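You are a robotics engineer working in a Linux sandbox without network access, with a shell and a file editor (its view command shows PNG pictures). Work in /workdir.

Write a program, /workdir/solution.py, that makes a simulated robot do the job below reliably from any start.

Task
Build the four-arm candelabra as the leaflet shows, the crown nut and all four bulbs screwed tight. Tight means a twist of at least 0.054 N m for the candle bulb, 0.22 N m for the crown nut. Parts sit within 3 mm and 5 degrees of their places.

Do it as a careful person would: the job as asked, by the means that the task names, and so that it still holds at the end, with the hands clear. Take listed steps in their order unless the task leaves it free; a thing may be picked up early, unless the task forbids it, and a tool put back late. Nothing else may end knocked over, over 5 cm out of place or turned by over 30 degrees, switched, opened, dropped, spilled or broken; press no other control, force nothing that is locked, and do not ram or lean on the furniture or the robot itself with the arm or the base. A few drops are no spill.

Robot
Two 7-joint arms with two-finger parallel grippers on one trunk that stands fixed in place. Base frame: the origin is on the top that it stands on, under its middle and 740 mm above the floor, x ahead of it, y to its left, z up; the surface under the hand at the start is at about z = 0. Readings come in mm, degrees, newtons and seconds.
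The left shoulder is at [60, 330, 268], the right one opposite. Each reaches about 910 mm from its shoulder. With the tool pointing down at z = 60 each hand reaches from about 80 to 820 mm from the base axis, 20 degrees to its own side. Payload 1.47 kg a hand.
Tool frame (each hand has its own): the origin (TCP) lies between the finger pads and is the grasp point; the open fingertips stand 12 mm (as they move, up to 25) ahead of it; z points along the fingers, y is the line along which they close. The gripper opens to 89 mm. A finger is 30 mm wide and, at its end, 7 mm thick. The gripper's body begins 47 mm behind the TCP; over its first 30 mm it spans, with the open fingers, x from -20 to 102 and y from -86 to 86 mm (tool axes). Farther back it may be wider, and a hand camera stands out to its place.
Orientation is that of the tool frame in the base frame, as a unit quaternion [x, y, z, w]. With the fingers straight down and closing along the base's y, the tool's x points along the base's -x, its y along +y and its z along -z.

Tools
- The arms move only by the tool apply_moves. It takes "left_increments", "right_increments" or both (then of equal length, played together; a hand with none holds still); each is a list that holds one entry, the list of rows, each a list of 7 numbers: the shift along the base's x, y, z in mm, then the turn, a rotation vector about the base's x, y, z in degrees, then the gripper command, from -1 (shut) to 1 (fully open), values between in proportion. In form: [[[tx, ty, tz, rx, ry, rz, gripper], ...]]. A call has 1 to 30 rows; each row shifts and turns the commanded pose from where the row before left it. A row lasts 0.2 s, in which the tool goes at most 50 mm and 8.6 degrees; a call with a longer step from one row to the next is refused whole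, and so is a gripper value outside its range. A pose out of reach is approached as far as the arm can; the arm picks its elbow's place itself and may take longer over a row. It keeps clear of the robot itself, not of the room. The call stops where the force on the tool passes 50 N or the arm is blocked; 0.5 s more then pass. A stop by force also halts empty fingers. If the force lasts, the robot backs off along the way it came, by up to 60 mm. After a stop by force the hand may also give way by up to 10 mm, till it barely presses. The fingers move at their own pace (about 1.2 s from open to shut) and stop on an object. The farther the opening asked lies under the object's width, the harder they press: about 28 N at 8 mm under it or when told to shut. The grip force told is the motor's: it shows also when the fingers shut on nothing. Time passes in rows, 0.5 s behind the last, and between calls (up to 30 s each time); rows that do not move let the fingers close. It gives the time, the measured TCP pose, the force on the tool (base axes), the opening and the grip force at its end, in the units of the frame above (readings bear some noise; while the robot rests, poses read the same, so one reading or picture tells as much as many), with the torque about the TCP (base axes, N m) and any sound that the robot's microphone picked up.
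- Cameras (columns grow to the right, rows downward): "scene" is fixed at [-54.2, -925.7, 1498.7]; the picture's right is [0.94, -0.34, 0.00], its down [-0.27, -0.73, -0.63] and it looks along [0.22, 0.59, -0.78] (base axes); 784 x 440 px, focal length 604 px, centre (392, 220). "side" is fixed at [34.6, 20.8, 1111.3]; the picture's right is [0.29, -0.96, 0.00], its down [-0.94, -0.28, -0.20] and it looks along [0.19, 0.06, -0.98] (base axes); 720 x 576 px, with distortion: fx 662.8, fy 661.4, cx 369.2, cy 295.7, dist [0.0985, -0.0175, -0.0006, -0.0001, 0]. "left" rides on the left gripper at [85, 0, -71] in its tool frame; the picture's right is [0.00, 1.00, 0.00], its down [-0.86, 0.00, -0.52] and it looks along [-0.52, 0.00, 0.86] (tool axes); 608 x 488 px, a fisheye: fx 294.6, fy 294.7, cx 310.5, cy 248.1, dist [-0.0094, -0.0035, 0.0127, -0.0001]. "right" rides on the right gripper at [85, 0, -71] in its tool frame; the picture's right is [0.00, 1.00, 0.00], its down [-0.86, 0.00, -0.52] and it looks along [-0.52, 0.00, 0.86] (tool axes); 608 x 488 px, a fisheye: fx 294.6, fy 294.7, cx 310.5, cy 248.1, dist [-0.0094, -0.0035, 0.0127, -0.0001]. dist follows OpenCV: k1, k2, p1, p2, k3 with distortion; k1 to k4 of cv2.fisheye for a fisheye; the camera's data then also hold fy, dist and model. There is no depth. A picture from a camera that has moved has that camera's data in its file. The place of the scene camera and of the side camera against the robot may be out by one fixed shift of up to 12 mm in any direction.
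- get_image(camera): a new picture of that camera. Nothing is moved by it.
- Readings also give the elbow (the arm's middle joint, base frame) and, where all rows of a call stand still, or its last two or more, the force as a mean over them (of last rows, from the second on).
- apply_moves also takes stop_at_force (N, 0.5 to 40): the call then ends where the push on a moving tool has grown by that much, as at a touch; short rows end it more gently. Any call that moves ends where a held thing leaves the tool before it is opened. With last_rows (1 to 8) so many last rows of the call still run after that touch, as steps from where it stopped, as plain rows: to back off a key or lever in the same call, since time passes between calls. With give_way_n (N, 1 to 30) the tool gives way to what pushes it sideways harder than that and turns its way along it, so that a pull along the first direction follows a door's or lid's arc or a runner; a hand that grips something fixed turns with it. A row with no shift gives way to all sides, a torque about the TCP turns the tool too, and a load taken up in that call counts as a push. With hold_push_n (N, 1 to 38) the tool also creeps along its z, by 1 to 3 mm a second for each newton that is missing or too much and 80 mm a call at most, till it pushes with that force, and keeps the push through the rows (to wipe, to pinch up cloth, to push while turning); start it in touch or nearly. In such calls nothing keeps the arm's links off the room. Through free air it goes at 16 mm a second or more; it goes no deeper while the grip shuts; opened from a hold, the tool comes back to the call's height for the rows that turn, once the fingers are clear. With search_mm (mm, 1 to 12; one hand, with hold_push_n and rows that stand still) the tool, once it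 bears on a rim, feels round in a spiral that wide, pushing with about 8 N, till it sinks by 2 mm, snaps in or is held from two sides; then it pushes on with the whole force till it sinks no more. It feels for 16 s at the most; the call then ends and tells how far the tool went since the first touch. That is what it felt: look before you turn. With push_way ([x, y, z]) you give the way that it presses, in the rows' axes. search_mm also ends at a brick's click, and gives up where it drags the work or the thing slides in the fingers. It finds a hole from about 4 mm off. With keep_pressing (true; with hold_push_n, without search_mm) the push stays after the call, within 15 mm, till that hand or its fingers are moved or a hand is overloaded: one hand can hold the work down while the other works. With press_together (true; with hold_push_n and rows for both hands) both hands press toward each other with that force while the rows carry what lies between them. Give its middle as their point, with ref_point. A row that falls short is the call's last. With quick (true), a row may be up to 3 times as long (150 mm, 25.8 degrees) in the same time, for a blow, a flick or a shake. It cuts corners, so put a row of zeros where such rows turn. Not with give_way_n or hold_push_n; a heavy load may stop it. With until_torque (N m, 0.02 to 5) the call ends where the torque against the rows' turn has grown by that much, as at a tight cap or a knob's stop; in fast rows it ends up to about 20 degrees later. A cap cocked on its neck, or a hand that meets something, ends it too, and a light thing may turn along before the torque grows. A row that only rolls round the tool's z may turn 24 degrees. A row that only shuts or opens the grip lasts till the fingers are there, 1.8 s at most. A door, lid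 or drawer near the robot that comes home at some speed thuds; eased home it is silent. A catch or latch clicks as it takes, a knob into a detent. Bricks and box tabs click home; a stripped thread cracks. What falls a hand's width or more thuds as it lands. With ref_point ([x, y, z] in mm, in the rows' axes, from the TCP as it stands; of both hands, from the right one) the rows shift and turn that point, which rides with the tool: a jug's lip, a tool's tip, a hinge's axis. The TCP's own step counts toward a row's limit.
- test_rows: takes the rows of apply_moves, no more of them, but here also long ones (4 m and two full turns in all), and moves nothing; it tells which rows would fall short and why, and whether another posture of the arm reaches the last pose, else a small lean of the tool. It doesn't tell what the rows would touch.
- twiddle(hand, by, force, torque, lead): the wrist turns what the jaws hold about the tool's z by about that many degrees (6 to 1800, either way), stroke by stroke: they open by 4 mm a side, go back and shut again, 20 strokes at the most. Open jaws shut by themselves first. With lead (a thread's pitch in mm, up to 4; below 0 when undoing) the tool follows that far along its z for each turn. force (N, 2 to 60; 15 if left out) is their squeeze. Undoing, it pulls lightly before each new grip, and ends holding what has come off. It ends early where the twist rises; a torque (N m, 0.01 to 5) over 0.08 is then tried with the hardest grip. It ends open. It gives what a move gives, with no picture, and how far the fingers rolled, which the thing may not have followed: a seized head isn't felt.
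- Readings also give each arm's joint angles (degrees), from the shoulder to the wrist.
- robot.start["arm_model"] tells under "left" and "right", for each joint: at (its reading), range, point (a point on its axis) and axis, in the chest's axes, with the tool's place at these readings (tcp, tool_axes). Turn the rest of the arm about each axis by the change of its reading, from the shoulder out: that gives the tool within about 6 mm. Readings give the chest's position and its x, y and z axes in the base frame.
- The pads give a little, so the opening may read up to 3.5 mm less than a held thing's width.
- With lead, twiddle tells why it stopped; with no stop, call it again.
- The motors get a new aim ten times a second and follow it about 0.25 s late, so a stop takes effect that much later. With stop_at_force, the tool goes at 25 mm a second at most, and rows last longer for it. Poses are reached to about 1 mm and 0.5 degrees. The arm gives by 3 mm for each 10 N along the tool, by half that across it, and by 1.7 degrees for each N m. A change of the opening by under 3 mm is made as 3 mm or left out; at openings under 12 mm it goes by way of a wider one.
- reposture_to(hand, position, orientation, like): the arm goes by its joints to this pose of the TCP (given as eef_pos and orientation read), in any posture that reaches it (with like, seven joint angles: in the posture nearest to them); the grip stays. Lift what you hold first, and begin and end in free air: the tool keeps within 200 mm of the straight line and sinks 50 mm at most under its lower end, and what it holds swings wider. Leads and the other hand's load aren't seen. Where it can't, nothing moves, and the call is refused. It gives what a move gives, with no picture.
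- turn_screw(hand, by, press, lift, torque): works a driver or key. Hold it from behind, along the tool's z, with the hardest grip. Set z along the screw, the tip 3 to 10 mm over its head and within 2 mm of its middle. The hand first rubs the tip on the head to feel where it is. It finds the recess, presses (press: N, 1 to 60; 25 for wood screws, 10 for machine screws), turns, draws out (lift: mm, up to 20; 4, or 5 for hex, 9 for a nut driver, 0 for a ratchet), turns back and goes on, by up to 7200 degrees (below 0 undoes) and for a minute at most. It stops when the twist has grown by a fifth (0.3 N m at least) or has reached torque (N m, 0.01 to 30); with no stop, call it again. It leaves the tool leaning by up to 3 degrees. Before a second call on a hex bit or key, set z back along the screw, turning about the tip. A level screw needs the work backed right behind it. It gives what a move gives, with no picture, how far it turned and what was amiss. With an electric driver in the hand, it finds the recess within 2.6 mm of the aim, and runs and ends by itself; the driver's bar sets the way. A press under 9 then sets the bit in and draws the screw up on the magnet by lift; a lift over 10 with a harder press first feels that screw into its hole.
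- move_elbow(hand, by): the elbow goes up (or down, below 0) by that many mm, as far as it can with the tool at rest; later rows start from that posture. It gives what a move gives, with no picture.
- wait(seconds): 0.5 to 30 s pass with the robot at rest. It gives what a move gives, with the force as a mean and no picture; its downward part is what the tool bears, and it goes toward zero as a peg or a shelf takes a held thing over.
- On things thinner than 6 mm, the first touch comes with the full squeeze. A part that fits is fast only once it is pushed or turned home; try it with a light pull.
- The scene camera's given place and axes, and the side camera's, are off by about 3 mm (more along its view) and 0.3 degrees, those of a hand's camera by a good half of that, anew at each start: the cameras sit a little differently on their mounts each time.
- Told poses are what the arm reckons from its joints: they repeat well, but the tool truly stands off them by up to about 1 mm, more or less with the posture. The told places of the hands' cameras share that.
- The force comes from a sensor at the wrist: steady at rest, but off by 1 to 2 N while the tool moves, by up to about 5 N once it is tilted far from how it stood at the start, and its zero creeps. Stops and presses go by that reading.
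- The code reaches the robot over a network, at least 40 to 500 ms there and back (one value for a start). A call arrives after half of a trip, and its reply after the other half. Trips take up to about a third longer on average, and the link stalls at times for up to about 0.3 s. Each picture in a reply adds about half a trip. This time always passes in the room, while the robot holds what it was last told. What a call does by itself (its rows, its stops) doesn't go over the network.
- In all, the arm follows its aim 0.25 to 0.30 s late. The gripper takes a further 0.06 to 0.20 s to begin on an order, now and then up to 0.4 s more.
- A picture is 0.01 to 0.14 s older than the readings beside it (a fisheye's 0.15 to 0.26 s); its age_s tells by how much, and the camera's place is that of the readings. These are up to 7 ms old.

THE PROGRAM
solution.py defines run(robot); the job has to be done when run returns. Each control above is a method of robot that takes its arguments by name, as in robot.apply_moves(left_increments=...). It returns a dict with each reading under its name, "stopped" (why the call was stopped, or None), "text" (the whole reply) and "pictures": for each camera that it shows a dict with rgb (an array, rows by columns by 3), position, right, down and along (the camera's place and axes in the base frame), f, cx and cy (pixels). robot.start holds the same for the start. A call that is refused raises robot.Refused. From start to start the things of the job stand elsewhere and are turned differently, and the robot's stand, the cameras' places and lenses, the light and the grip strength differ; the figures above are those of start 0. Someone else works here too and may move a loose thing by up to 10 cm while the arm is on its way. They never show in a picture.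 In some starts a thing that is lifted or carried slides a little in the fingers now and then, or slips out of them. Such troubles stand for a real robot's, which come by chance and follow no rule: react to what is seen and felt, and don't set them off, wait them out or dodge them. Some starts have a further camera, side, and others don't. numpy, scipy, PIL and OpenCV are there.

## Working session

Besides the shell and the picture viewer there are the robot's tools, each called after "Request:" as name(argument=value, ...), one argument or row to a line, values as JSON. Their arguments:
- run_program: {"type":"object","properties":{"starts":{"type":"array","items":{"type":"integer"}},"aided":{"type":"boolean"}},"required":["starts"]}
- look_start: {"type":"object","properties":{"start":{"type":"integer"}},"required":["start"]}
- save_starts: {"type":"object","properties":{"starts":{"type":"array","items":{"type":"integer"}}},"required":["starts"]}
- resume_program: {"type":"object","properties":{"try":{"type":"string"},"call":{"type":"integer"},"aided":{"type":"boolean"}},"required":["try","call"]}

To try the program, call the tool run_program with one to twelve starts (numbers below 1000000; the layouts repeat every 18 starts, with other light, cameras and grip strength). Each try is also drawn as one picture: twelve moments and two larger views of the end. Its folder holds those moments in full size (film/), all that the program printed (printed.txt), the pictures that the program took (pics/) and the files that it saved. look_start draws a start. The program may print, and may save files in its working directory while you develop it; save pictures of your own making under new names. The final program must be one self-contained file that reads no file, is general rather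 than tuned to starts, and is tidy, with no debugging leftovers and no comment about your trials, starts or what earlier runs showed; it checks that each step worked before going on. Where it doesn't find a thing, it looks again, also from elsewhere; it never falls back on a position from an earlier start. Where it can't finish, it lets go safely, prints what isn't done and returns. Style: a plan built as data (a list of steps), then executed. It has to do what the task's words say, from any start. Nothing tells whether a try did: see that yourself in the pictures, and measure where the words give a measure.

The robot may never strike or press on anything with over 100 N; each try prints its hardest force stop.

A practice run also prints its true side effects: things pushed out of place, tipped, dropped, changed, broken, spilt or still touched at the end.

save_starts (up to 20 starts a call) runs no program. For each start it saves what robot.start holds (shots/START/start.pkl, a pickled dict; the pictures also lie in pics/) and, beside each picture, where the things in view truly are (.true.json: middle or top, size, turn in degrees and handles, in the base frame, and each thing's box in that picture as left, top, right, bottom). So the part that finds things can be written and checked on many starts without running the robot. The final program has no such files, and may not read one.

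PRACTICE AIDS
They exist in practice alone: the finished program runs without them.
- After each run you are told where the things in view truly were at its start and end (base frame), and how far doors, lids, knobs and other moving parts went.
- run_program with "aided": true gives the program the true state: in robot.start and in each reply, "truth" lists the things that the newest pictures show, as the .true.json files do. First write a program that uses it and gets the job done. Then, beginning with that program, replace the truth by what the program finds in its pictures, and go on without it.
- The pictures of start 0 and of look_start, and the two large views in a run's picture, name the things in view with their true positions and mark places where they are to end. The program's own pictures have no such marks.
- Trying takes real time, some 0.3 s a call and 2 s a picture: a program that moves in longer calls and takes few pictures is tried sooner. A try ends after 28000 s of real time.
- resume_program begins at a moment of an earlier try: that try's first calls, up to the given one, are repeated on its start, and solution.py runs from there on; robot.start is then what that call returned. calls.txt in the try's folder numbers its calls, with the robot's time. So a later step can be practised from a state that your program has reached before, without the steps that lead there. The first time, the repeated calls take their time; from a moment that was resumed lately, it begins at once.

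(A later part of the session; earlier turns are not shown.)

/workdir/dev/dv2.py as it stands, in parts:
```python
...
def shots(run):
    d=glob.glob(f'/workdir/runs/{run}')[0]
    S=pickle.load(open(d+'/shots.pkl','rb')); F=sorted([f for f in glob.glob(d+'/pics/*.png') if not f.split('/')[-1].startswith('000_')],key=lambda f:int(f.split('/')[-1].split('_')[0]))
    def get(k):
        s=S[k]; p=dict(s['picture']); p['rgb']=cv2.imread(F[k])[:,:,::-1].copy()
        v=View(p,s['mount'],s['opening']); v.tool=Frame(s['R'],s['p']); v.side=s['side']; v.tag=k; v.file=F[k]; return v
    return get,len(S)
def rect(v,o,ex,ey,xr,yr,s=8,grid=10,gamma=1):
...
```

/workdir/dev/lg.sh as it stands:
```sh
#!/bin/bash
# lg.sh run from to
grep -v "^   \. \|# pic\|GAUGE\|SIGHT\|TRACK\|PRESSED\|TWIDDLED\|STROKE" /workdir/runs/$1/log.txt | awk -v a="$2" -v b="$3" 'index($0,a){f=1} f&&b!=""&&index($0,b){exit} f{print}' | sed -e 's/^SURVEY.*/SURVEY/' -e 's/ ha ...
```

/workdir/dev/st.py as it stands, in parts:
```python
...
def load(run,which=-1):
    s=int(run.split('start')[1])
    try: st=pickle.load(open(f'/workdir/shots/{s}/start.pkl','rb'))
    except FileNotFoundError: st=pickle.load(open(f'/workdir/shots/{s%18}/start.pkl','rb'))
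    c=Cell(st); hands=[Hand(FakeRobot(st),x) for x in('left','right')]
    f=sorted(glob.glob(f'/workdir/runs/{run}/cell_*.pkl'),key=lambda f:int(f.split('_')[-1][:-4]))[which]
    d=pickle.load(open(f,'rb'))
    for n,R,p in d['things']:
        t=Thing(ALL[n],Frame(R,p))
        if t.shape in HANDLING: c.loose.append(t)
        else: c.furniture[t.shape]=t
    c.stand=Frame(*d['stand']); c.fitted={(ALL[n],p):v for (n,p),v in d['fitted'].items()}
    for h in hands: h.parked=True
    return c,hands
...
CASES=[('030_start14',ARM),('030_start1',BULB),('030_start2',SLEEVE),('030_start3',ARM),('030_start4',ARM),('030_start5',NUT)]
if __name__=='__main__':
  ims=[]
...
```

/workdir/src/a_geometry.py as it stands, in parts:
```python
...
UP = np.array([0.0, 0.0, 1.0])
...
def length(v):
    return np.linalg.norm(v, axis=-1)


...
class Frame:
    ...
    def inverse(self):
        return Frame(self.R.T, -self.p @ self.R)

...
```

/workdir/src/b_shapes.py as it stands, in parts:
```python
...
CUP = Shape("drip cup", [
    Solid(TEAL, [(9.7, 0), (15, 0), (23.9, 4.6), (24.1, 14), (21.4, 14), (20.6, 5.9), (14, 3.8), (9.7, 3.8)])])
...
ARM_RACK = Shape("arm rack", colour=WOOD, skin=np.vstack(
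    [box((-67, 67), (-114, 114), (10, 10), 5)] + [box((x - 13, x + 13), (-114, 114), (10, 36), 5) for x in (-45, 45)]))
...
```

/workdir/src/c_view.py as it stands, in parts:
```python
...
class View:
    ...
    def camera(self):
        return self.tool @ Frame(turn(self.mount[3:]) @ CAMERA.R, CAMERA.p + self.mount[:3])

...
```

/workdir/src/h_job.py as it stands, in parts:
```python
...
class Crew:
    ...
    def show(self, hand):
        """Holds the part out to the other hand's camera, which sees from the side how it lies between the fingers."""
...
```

```bash
cd /workdir/dev; cat > w3.py <<'E'
from st import *
def at(run,n):
    fs=sorted(glob.glob(f'/workdir/runs/{run}/cell_*.pkl'),key=lambda f:int(f.split('_')[-1][:-4]))
    return load(run,[int(f.split('_')[-1][:-4]) for f in fs].index(n))
if __name__=='__main__':
  ims=[]
  for run,n in (('037_start9010',126),('037_start9011',161),('037_start9000',150)):
    c,hands=at(run,n); rack=c.furniture[ARM_RACK].frame
    for t in c.loose:
        if t.shape is CUP: print(run,t.middle,t.frame.axis,'in rack',rack.inverse()(t.middle),'rack',rack.p,round(rack.yaw))
    get,_=shots(run)
    V=sorted([get(k) for k in range(n-12,n)],key=lambda v:length((v.camera.p-rack.p)[:2]))
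    im=rect(V[0],rack.p+15*UP,rack.R[:,0],rack.R[:,1],(-110,110),(-140,140),s=1.8,grid=0); ims.append(im)
  show(ims,3)
E
python3 w3.py
```

```text
037_start9010 [339.72 472.37   7.  ] [0. 0. 1.] in rack [-34.28  35.37   7.  ] rack [374. 437.   0.] 0
037_start9011 [391.86 500.51   7.  ] [0. 0. 1.] in rack [ 19.95 -61.15   7.  ] rack [402. 437.   0.] 171
037_start9000 [306.39 386.18   7.  ] [0. 0. 1.] in rack [83.39 33.9   7.  ] rack [395. 402.   0.] 168
written
```

View /workdir/v/m.png

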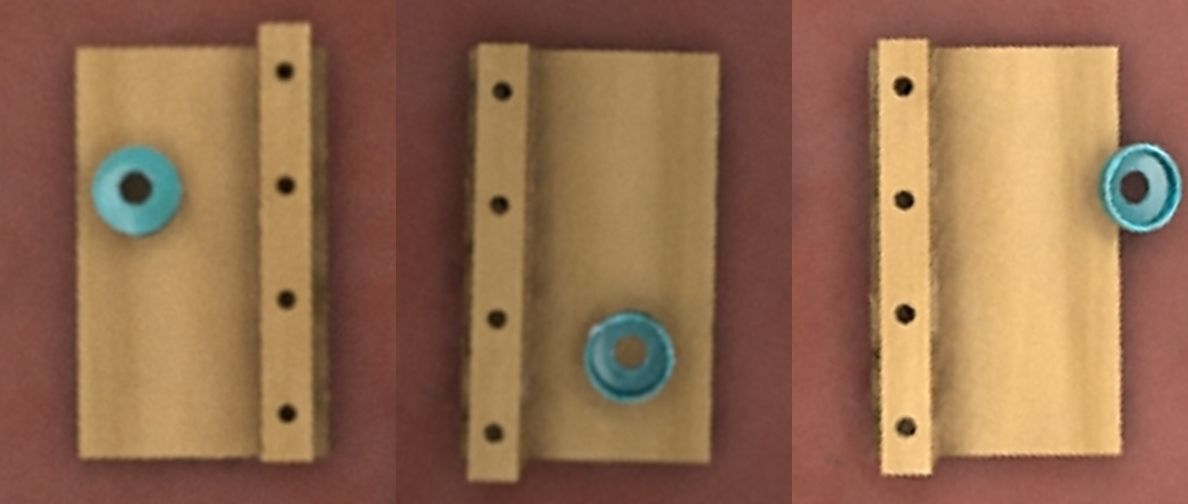

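```bash
cd /workdir; dev/lg.sh 037_start9016 "STEP set in bulb 4 0" "STEP screw bulb 4" 170 | grep -v "STAYED\|TRACES\|SURVEY" | head -40; awk '/STEP set in bulb 4 0/{f=1} f&&/FAILED/{exit} f' runs/037_start9016/log.txt | grep -v "# pic" | sed -e 's/ j \[[^]]*\]//' | cut -c1-250 | tail -7;  awk '/STEP set on drip cup 4 0/{f=1} f&&/FAILED/{exit} f' runs/037_start9012/log.txt | grep -v "# pic" | sed -e 's/ j \[[^]]*\]//' | cut -c1-250 | tail -7
```

```text
STEP set in bulb 4 0
TAKE bulb right [ 247.6 -103.9   17.9] [ 247.8 -108.    41.3 -266.8   -0.   -45. ] ([ 4.9,  0.4, 42.2]), (40.68425013748188), floor=0, yaws=(0,), push=0, spare=10)
   MEASURE 0.72 [266.5 -67.6  19.8] [ 89.4  59.9 -89.2]
FAILED set in bulb 4 the right hand was held up
STEP set in bulb 4 1
TAKE bulb right [ 247.3 -104.2   17.9] [ 247.3 -108.3   41.3 -266.9   -0.   -45. ] ([ 4.6,  0.5, 42.2]), (40.683732036970014), floor=0, yaws=(0,), push=0, spare=10)
   unreachable right [ 247.3 -108.3   41.3 -266.9   -0.   -45. ] right row 8 (row 8: the arm would meet the robot's body; short by 98.0 mm and 0.0 degrees; another postur
   MEASURE 0.76 [266.8 -67.6  19.9] [ 89.6  59.9 -89.3]
FAILED set in bulb 4 the right hand was held up
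STEP set in bulb 4 2
TAKE bulb right [ 248.1 -103.8   17.9] [ 248.2 -107.9   41.3 -266.7   -0.   -45. ] ([ 4.6,  0.5, 42.2]), (40.89888696195942), floor=0, yaws=(0,), push=0, spare=10)
   MEASURE 0.73 [267.  -68.1  19.7] [ 89.3  59.8 -89.4]
FAILED set in bulb 4 the right hand was held up
STEP set in bulb 4 3
TAKE bulb right [ 247.2 -104.2   17.9] [ 248.3 -128.2   33.1  -71.7   -0.    55. ] ([ 4.5, -4.5, 56.5]), (50.93711564597061), floor=0, yaws=(0,), push=0, spare=10)
   MEASURE 0.88 [266.  -66.2  19.8] [ 89.2  59.9 -89.1]
   MEASURE 0.92 [266.5 -66.5  19.7] [ 89.2  59.8 -89.2]
FAILED set in bulb 4 the fingers did not close on the part
STEP set in bulb 4 4
FAILED set in bulb 4 no bulb is in reach
STEP set in bulb 4 5
FAILED set in bulb 4 no bulb is in reach
GAVE UP set in bulb 4
   . 2997.1 r repos [ 386.8  -34.7  269.4 -142.6    2.3    0.7] F [ 0.7 -0.7 -0.2] Mz -0.02 w 50.4 {'position': [386.39959218011273, -34.51483874798407, 268.8246744613274], 'like': [np.float64(43.45020972551904), -15, 0, 130, 0, 70, 4.685082912696373
   . 2998.8 r repos [ 344.2  -88.2  268.3 -184.     1.3  -14.7] F [ 1.  -0.6 -0.3] Mz -0.04 w 50.4 {'position': [344.5119883980384, -87.83379119013856, 268.8246744613274], 'like': [np.float64(35.14352302304495), -15, 0, 130, 0, 70, 44.33958275950178]
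   . 3000.4 r repos [ 299.3 -138.3  268.4 -225.7    0.8  -29.9] F [ 0.4 -0.7  0.2] Mz 0.0 w 50.4 {'position': [299.71241744835424, -138.269586826499, 268.8246744613274], 'like': [np.float64(17.97459542007328), -15, 0, 130, 0, 70, 83.99408260630719], 
   . 3001.9 r repos [ 325.4 -130.5  268.5 -266.9    0.1  -44.9] F [-0.4 -0.4  0.3] Mz -0.03 w 50.4 {'position': [325.4208410996223, -130.73424683937264, 268.8246744613274], 'like': [np.float64(5.125247477524548), -15, 0, 130, 0, 70, 123.6485824531125
   . 3005.2 r apply [ 251.9 -186.1  119.2 -266.8    0.1  -44.9] F [-0.5 -0.5  0.7] Mz -0.05 w 50.4  
   MEASURE 0.72 [266.5 -67.6  19.8] [ 89.4  59.9 -89.2]
   . 3007.0 r apply [ 251.6 -172.4  105.  -266.7    0.1  -44.9] F [-0.5 -0.5  0.8] Mz -0.04 w 50.4  {'right hand out of reach, approached as far as the arm can': "row 2 (row 2: the arm would meet the robot's body; short by 13.0 mm and 0.0 degrees)"}
   . 1353.8 l apply [199.5 369.1 129.6 195.3   0.1 -25.1] F [ 0.2 -0.3  0.4] Mz 0.01 w 66.8  
   MEASURE 0.88 [154.5 356.9   0. ] [0.  0.  0.4]
   . 1355.6 l apply [180.6 363.4  84.6 195.3   0.1 -25.1] F [ 0.3 -0.3  0. ] Mz 0.01 w 66.8  
   MEASURE 0.73 [154.1 356.7   0. ] [0.  0.  0.5]
   . 1359.3 l apply [155.2 357.   30.  195.3   0.1 -25.1] F [ 0.  -0.1  0.6] Mz 0.03 w 66.8 {'stop_at_force': 6} 
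   . 1361.3 l apply [155.4 357.   30.2 195.3   0.1 -25. ] F [-0.2  0.   0.7] Mz 0.04 w 48.3  
   . 1362.5 l apply [156.2 356.6  38.5 195.3   0.1 -25. ] F [ 0.  -0.1 -0.1] Mz 0.02 w 48.3 {'stop_at_force': 12} {'left hand out of reach, approached as far as the arm can': "row 3 (row 3: the arm would meet the robot's body; short by 4.0 mm and 0.0
```

```bash
cd /workdir; ls; ls src dev runs | head -150; wc -l src/*; cat mk.sh mkfinal.sh
```

```text
dev
dump.py
mk.sh
mkfinal.sh
pics
runs
shots
solution.py
src
start0
v
dev:
base.py
core.py
dv.py
dv2.py
ed.py
exp10.py
exp11.py
exp12.py
exp13.py
exp14.py
exp15.py
exp16.py
exp17.py
exp9.py
fk.py
g1.py
g2.py
hand0.py
hook_drop.py
hook_drop2.py
j.py
k1.py
l1.py
l2.py
lg.sh
lib.py
m1.py
m2.py
m3.py
m4.py
m5.py
m6.py
m7.py
m8.py
mkx.py
mont.py
p1.py
p2.py
r1.py
r2.py
refine.py
s0.py
s1.py
s2.py
s3.py
s4.py
s5.py
s6.py
src_bak_021
src_bak_022
src_bak_025
src_bak_027
src_bak_030
src_bak_032
st.py
st2.py
t1.py
t10.py
t11.py
t2.py
t3.py
t4.py
t5.py
t6.py
t7.py
t8.py
t9.py
tr.py
tw.py
u1.py
u2.py
u3.py
u4.py
u5.py
u6.py
u7.py
u8.py
u9.py
vis.py
w1.py
w2.py
w3.py

runs:
002_start14
003_start0
004_start0
005_start0
006_start0
007_start0
008_start0
009_start0
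010_start0
011_start0
012_start0
013_start0
014_start1
014_start14
014_start17
015_start0
017_start0
018_start0
019_start0
020_start1
021_start1
021_start2
022_start10
022_start3
022_start4
022_start5
022_start6
022_start7
022_start8
022_start9
023_start9
024_start9
025_start7
025_start8
025_start9
026_start0
027_start0
027_start13
027_start2
027_start5
028_start0
028_start11
028_start12
028_start13
028_start14
028_start15
028_start16
028_start17
029_start1
030_start0
030_start1
030_start11
030_start14
030_start17
030_start2
030_start3
030_start4
030_start5
030_start6
031_start1
031_start14
031_start2
031_start3
031_start4
031_start5
  168 src/a_geometry.py
  145 src/b_shapes.py
   82 src/c_view.py
  225 src/d_vision.py
   16 src/dev_hooks.py
  235 src/e_hand.py
  245 src/f_cell.py
  228 src/g_plan.py
  457 src/h_job.py
 1801 total
#!/bin/bash
# usage: mk.sh upto extra   -> dev solution.py
cd /workdir
( for f in src/?_*.py; do b=$(basename $f); [[ "${b:0:1}" > "$1" ]] || cat $f; done; cat src/dev_hooks.py; [ -n "$2" ] && cat $2 ) > solution.py
python3 -m py_compile solution.py && rm -rf __pycache__
#!/bin/bash
cd /workdir
cat src/?_*.py | grep -v "#DEV" > solution.py
python3 -m py_compile solution.py && rm -rf __pycache__
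python3 - <<'P'
import ast,re,collections
s=open('/workdir/solution.py').read(); t=ast.parse(s)
for i,l in enumerate(s.split('\n'),1):
    if len(l)>120: print('long',i,len(l),l.strip()[:60])
words=collections.Counter(re.findall(r'\w+',s))
print('once:',[n.name for n in ast.walk(t) if isinstance(n,(ast.FunctionDef,ast.ClassDef)) and words[n.name]<2 and n.name[0]!='_'],
      [n.id for n in ast.walk(t) if isinstance(n,ast.Name) and isinstance(n.ctx,ast.Store) and words[n.id]<2])
for f in ast.walk(t):
    if isinstance(f,ast.FunctionDef):
        st={n.id for n in ast.walk(f) if isinstance(n,ast.Name) and isinstance(n.ctx,ast.Store)}|{a.arg for a in f.args.args}
        ld={n.id for n in ast.walk(f) if isinstance(n,ast.Name) and isinstance(n.ctx,ast.Load)}
        if st-ld-{'_','self'}: print('unused in',f.name,st-ld-{'_','self'})
print('dev words:',re.findall(r'\b(?:say|trace|keep)\(|\.tag\b|\.score\b|open\(',s), len(s.split('\n')),'lines')
P
```

```bash
cd /workdir; cat src/a* src/b* src/c*
```

```text
"""Builds the four-arm candelabra: arms, crown nut, drip cups, sleeves and bulbs.

Lengths are mm and angles degrees. A pose of a hand is (x, y, z, yaw, lean x, lean y):
the tool points down, is leant by the lean vector and then turned about the vertical by yaw.
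"""
import contextlib
import copy
import functools
import heapq
import itertools
from collections import namedtuple

import cv2
import numpy as np
from scipy import ndimage
from scipy.spatial import cKDTree
from scipy.spatial.transform import Rotation


# ---------------------------------------------------------------- geometry

UP = np.array([0.0, 0.0, 1.0])
DOWN = np.diag([-1.0, 1.0, -1.0])


def turn(vector):
    return cv2.Rodrigues(np.radians(vector, dtype=float))[0]


def turn_of(matrix):
    return Rotation.from_matrix(matrix).as_rotvec(degrees=True)


def spin(angle):
    return turn([0, 0, angle])


def way(angle):
    angle = np.radians(angle)
    return np.stack([np.cos(angle), np.sin(angle), 0 * angle], -1)


def bearing(v):
    return np.degrees(np.arctan2(v[1], v[0]))


def length(v):
    return np.linalg.norm(v, axis=-1)


def unit(v):
    return v / (length(v)[..., None] + 1e-12)


def wrap(angle, period=360):
    return (angle + period / 2) % period - period / 2


def tilt(axis):
    return np.degrees(np.arccos(np.clip(axis[2], -1, 1)))


def swing(axis):
    """The shortest turn that takes the vertical to the axis."""
    return tilt(axis) * way(bearing(axis) + 90)


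def grid(*axes):
    return np.stack(np.meshgrid(*axes, indexing="ij"), -1)


def spaced(low, high, step):
    """The middles of equal parts of a stretch, about a step apart."""
    count = max(1, round((high - low) / step))
    return low + (np.arange(count) + 0.5) * (high - low) / count


def thinned(points, step):
    """The indices of about one point to each cube of that side."""
    return np.unique(np.round(points / step), axis=0, return_index=True)[1]


def box(x, y, z, step):
    """Points on the faces of a box."""
    points = grid(*[np.linspace(a, b, 2 + int(abs(b - a) / step)) for a, b in (x, y, z)])
    outer = np.ones(points.shape[:3], bool)
    outer[1:-1, 1:-1, 1:-1] = False
    return points[outer]


def pose_of(point, yaw, lean=(0, 0)):
    return np.array([*point, yaw, lean[0], lean[1]], float)


def axes_of(pose):
    return spin(pose[3]) @ turn([pose[4], pose[5], 0]) @ DOWN


def shifted(pose, shift):
    return pose + np.r_[shift, 0, 0, 0]


class Frame:
    """A rigid placement: axes R and origin p."""

    def __init__(self, R, p):
        self.R, self.p = np.array(R, float), np.array(p, float)

    def __call__(self, points):
        return points @ self.R.T + self.p

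    def __matmul__(self, other):
        return Frame(self.R @ other.R, self(other.p))

    def inverse(self):
        return Frame(self.R.T, -self.p @ self.R)

    def moved(self, change):
        """Shifted and turned by six numbers in its own axes."""
        return self @ Frame(turn(change[3:]), change[:3])

    @property
    def axis(self):
        return self.R[:, 2]

    @property
    def yaw(self):
        return bearing(self.R[:, 0])


def standing(point, yaw=0):
    return Frame(spin(yaw), point)


def frame_of(pose):
    return Frame(axes_of(pose), pose[:3])


def pose_near(frame, yaw):
    """A tool frame as the pose whose yaw is nearest to the one given."""
    level = frame.R @ DOWN
    lean = swing(level[:, 2])
    own = bearing((turn(-lean) @ level)[:, 0])
    return pose_of(frame.p, yaw + wrap(own - yaw), spin(-own) @ lean)


def backed(pose, distance):
    """The pose drawn back along the tool."""
    return shifted(pose, -distance * axes_of(pose)[:, 2])


def between(poses, step, degrees):
    """The poses from the first on through the others, no farther apart than the step and the degrees."""
    for a, b in zip(poses, poses[1:]):
        turned = abs(b[3] - a[3]) + length(b[4:] - a[4:])
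        yield from np.linspace(a, b, 1 + int(np.ceil(max(length(b[:3] - a[:3]) / step, turned / degrees, 1))))[1:]


def cheapest_first(options, surcharge):
    """Gives (cost, option) pairs in the order of cost plus a surcharge that is worked out only when needed."""
    heap = [(cost, number, False, option) for number, (cost, option) in enumerate(options) if cost < np.inf]
    heapq.heapify(heap)
    while heap:
        cost, number, full, option = heapq.heappop(heap)
        if full:
            yield cost, option
        elif (extra := surcharge(option)) < np.inf:
            heapq.heappush(heap, (cost + extra, number, True, option))


# ---------------------------------------------------------------- shapes

TABLE, GOLD, WOOD, TEAL, CREAM, DARK, WHITE, HIDDEN = 1, 2, 4, 8, 16, 32, 64, 128
GLINT_OR_SHADE = {TEAL: WHITE, WHITE: CREAM | DARK, CREAM: WHITE | WOOD | DARK}
ORIGIN = standing([0, 0, 0])


class Solid:
    """A closed profile of (radius, height) corners, outside upward, turned about the frame's z.

    With oblong it has four sides, and is that many times as long as wide.
    Each of its edges is a row of four vectors: a point, the tangent and the normals of the two faces.
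    """

    def __init__(self, colour, profile, frame=ORIGIN, oblong=0):
        self.colour, self.frame, self.oblong = colour, frame, oblong
        self.corners = np.array(profile, float)
        self.steps = np.roll(self.corners, -1, 0) - self.corners
        sides = 4 if oblong else int(np.clip(2.5 * self.corners[:, 0].max(), 20, 96))
        half, normals, rows = 180 / sides, unit(self.steps[:, ::-1] * [1, -1]), []

        def at(flat, angle):
            return flat[0] * way(angle) + flat[1] * UP

        for corner, step, normal, before in zip(self.corners, self.steps, normals, np.roll(normals, 1, 0)):
            width = corner[0] * np.tan(np.radians(half))
            if corner[0] > 0:
                rows += [[at(corner, 0) + [0, s, 0], way(90), at(before, 0), at(normal, 0)]
                         for s in spaced(-width, width, 2.5)]
            if corner[0] + step[0] / 2 > 0:
                rows += [[at((corner + s * unit(step)) / [np.cos(np.radians(half)), 1], half), at(unit(step), half),
                          at(normal, 0), at(normal, 2 * half)] for s in spaced(0, length(step), 2.5)]
        edges = np.concatenate([np.array(rows) @ spin(2 * half * k).T for k in range(sides)])
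        edges[:, 0, 0] *= oblong or 1
        self.edges = carried(edges, frame)

    def contains(self, points):
        x, y, z = self.frame.inverse()(points).T
        r, inside = np.maximum(abs(x) / self.oblong, abs(y)) if self.oblong else np.hypot(x, y), np.zeros(len(z), bool)
        for (r0, z0), (dr, dz) in zip(self.corners, self.steps):
            if dz:
                inside ^= ((z0 > z) != (z0 + dz > z)) & (r < r0 + (z - z0) * dr / dz)
        return inside


def carried(edges, frame):
    return edges @ frame.R.T + np.outer([1, 0, 0, 0], frame.p)


def tube(colour, radius, path):
    ends = np.array([[x, 0, z] for x, z in path], float)
    pieces = [Solid(colour, [(0, 0), (radius, 0), (radius, length(b - a)), (0, length(b - a))],
                    Frame(turn(swing(unit(b - a))), a)) for a, b in zip(ends, ends[1:])]
    for piece in pieces:
        piece.edges = piece.edges[abs(piece.edges[:, 1] @ piece.frame.axis) > 0.5]
    return pieces


class Shape:
    """What a kind of thing looks like; skin samples its surface. Furniture has a skin only."""

    def __init__(self, name, solids=(), skin=None, colour=None):
        self.name, self.solids = name, solids
        if solids:
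            self.edges = np.concatenate([solid.edges for solid in solids])
            colours = np.concatenate([[solid.colour] * len(solid.edges) for solid in solids])
            self.edge_colours = np.array([colour | GLINT_OR_SHADE.get(colour, 0) for colour in colours])
            few = thinned(self.edges[:, 0], 3.5)
            self.skin, self.colours = self.edges[few, 0], colours[few]
        else:
            self.skin, self.colours = skin, np.full(len(skin), colour)
        self.colour = np.bincount(self.colours).argmax()
        self.middle = (self.skin.min(0) + self.skin.max(0)) / 2
        self.upended = Frame(DOWN, self.middle - DOWN @ self.middle)


class Thing:
    def __init__(self, shape, frame):
        self.shape, self.frame = shape, frame

    @property
    def middle(self):
        return self.frame(self.shape.middle)

    @property
    def skin(self):
        return self.frame(self.shape.skin)


SOCKET_AT, HUB_TOP, HOLDER_AT = 21, 84, 88

ARM = Shape("arm", [
    Solid(GOLD, [(0, -20.7), (4.7, -20.7), (4.7, 0), (0, 0)], oblong=1),
    Solid(GOLD, [(0, 0), (6.8, 0), (6.8, 13.3), (0, 13.3)], standing([1.2, 0, 0]), oblong=1.15),
    *tube(GOLD, 3.6, [(9, 8.3), (27, 8.7), (41, 2), (51.2, -10.2), (67.8, -16.8), (81.3, -10.7), (88, 0.5), (88, 8)]),
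    Solid(GOLD, [(0, 8), (4.5, 8), (13.9, 16.1), (13.9, 20.2), (0, 20.2)], standing([HOLDER_AT, 0, 0])),
    Solid(DARK, [(6.9, 20.2), (8.9, 20.2), (8.9, 62.1), (6.9, 62.1)], standing([HOLDER_AT, 0, 0]))])
STAND = Shape("stand", [
    Solid(GOLD, [(0, 0), (72, 0), (72, 4), (13, 21), (10, 32), (16, 42), (9, 55), (34, 55), (34, HUB_TOP),
                 (7.5, HUB_TOP), (7.5, 96), (4, 96), (4, 110), (0, 110)]),
    *[Solid(GOLD, [(5, 82), (5.1, 82), (5.1, HUB_TOP), (5, HUB_TOP)], standing(SOCKET_AT * way(90 * k)), oblong=1)
      for k in range(4)]])
NUT = Shape("crown nut", [
    Solid(GOLD, [(0, 0), (29, 0), (29, 4), (13.8, 4), (13.8, 23.6), (5.5, 32.3), (2, 46), (0, 46)])])
CUP = Shape("drip cup", [
    Solid(TEAL, [(9.7, 0), (15, 0), (23.9, 4.6), (24.1, 14), (21.4, 14), (20.6, 5.9), (14, 3.8), (9.7, 3.8)])])
SLEEVE = Shape("sleeve", [Solid(CREAM, [(9.5, 0), (12.5, 0), (12.5, 38.2), (9.5, 38.2)])])
BULB = Shape("bulb", [Solid(WHITE, [(0, 0), (4, 0), (6.4, 3), (6.4, 17), (10.7, 21), (17, 34), (17.9, 44), (17.2, 53),
                                   (12.5, 66), (8.4, 76), (2, 86), (0, 86)])])
ARM_RACK = Shape("arm rack", colour=WOOD, skin=np.vstack(
    [box((-67, 67), (-114, 114), (10, 10), 5)] + [box((x - 13, x + 13), (-114, 114), (10, 36), 5) for x in (-45, 45)]))
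BULB_RACK = Shape("bulb rack", colour=WOOD, skin=box((-30, 30), (-114, 114), (4, 24), 5))
LEAFLET = Shape("leaflet", colour=WHITE, skin=box((0, 0), (-208, 208), (0, 297), 6) @ turn([0, 27.5, 0]).T + 3 * UP)


# ---------------------------------------------------------------- the gripper

OPEN = 89.0


def fingertip(opening):
    """How far the fingertips stand ahead of the TCP."""
    return np.interp(opening, [0, 17, 44, 66, OPEN], [24.2, 24.8, 23.2, 19, 11.7])


def jaw_boxes(opening):
    """The fingers, their links and the gripper's body, as spans along the tool's x, y and z."""
    inner, tip = opening / 2, fingertip(opening)
    jaw = [((-16, 16), (inner, inner + 7.5), (tip - 42, tip)),
           ((-11, 11), (inner + 4, inner + 14), (tip - 44, tip - 7)),
           ((-16, 16), (inner + 2, inner + 30), (tip - 58, tip - 42)),
           ((-16, 16), (inner + 8, 56 + opening / 3), (-90, tip - 58)),
           ((-22, 30), (0, 20), (-100, -48)), ((-22, 32), (20, 53), (-100, -48))]
    return jaw + [(x, (-y[1], -y[0]), z) for x, y, z in jaw]


WRIST = np.vstack([box((-58, -30), (-30, 30), (-122, -82), 8), box((30, 112), (-17, 17), (-130, -66), 8),
                   box((-38, 38), (-38, 38), (-185, -100), 12), box((-48, 48), (-48, 48), (-290, -185), 16)])


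@functools.lru_cache(None)
def gripper_skin(opening):
    return np.vstack([box(*spans, 4 if spans[2][1] > 0 else 7) for spans in jaw_boxes(opening)] + [WRIST])


# ---------------------------------------------------------------- pictures

CAMERA = Frame([[0, -0.8559, -0.5171], [1, 0, 0], [0, -0.5171, 0.8559]], [85, 0, -70.4])


def colour_labels(rgb):
    """For each pixel, the colours that it may be of, judged against the table's in the same picture."""
    r, g, b = np.log(cv2.GaussianBlur(rgb.astype(np.float32), (0, 0), 0.7) + 2).transpose(2, 0, 1)
    tones = np.stack([r - g, g - b, (r + g + b) / 3])
    table = (tones[0] > 0.3) & (tones[1] < 0.5 * tones[0]) & (tones[2] > 3.6)
    usual = np.median(tones[:, table], 1) if table.mean() > 0.02 else np.array([0.49, 0.12, 4.43])
    red, yellow, light = tones - usual[:, None, None]
    neutral = (red > -0.78) & (red < -0.24)
    labels = (TABLE * ((red > -0.15) & (yellow < 0.16)) + GOLD * (yellow > 0.52) + TEAL * (red < -0.66)
              + WOOD * ((yellow > 0.2) & (yellow < 0.6) & (red > -0.33))
              + CREAM * (neutral & (yellow > -0.03) & (red + yellow < -0.05) & (light > -0.9))
              + WHITE * (neutral & (yellow < 0.07) & (light > -0.3))
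              + DARK * ((light < -1.1) | neutral & (yellow < 0.1) & (light < -0.1)))
    return labels.astype(np.uint8)


def sampled(image, pixels):
    return cv2.remap(image, pixels.astype(np.float32), None, cv2.INTER_LINEAR)


class View:
    """A picture with its camera. A hand's camera comes with its mount's correction and the gripper's opening."""

    def __init__(self, picture, mount=np.zeros(6), opening=None):
        told = np.array([picture["right"], picture["down"], picture["along"]]).T
        self.tool = Frame(Rotation.from_matrix(told).as_matrix(), picture["position"]) @ CAMERA.inverse()
        self.rgb = np.array(picture["rgb"], np.uint8)
        self.focal = np.array([picture["f"], picture.get("fy", picture["f"])])
        self.centre = np.array([picture["cx"], picture["cy"]])
        self.fisheye, self.dist = picture.get("model") == "fisheye", picture.get("dist", [0])
        self.mount, self.labels = mount, colour_labels(self.rgb)
        if opening is not None:
            rows, columns = np.indices(self.labels.shape)
            self.labels[np.hypot(columns - self.centre[0], rows - self.centre[1]) > 0.49 * len(columns[0])] = HIDDEN
            self.cover_gripper(self.tool, opening)

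    @property
    def camera(self):
        return self.tool @ Frame(turn(self.mount[3:]) @ CAMERA.R, CAMERA.p + self.mount[:3])

    def pixels(self, points):
        q = self.camera.inverse()(points)
        r = np.hypot(q[..., 0], q[..., 1]) + 1e-9
        angle = np.minimum(np.arctan2(r, q[..., 2]), 1.4)
        out = angle * np.polyval([*self.dist[::-1], 1], angle ** 2) if self.fisheye else np.tan(angle)
        return q[..., :2] * (out / r)[..., None] * self.focal + self.centre

    def cover(self, points):
        """Marks what lies behind a convex body as hidden."""
        hull = cv2.convexHull(np.round(self.pixels(points)).astype(np.int32))
        cv2.fillConvexPoly(self.labels, hull, HIDDEN)
        cv2.polylines(self.labels, [hull], True, HIDDEN, 3)

    def cover_gripper(self, tool, opening):
        for spans in jaw_boxes(opening):
            self.cover(tool(box(*spans, 12)))

    def without(self, things):
        """A copy in which the pixels that these things account for are of no colour."""
        view = copy.copy(self)
        view.labels = self.labels.copy()
        for thing in things:
            pixels = self.pixels(thing.skin)
            x, y = np.round(pixels[self.labels_at(pixels) != HIDDEN]).astype(int).T
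            mask = np.zeros_like(self.labels)
            mask[y, x] = HIDDEN - 1 if thing.shape is LEAFLET else np.bitwise_or.reduce(thing.shape.colours)
            size = 3 + 2 * int(4 * self.focal[0] / length(thing.middle - self.camera.p))
            view.labels[cv2.dilate(mask, np.ones((size, size))) & self.labels > 0] = 0
        return view

    def labels_at(self, pixels):
        rows, columns = self.labels.shape
        x, y = np.moveaxis(np.round(pixels).astype(int), -1, 0)
        within = (x > 0) & (x < columns - 1) & (y > 0) & (y < rows - 1)
        return np.where(within, self.labels[y * within, x * within], HIDDEN)
```

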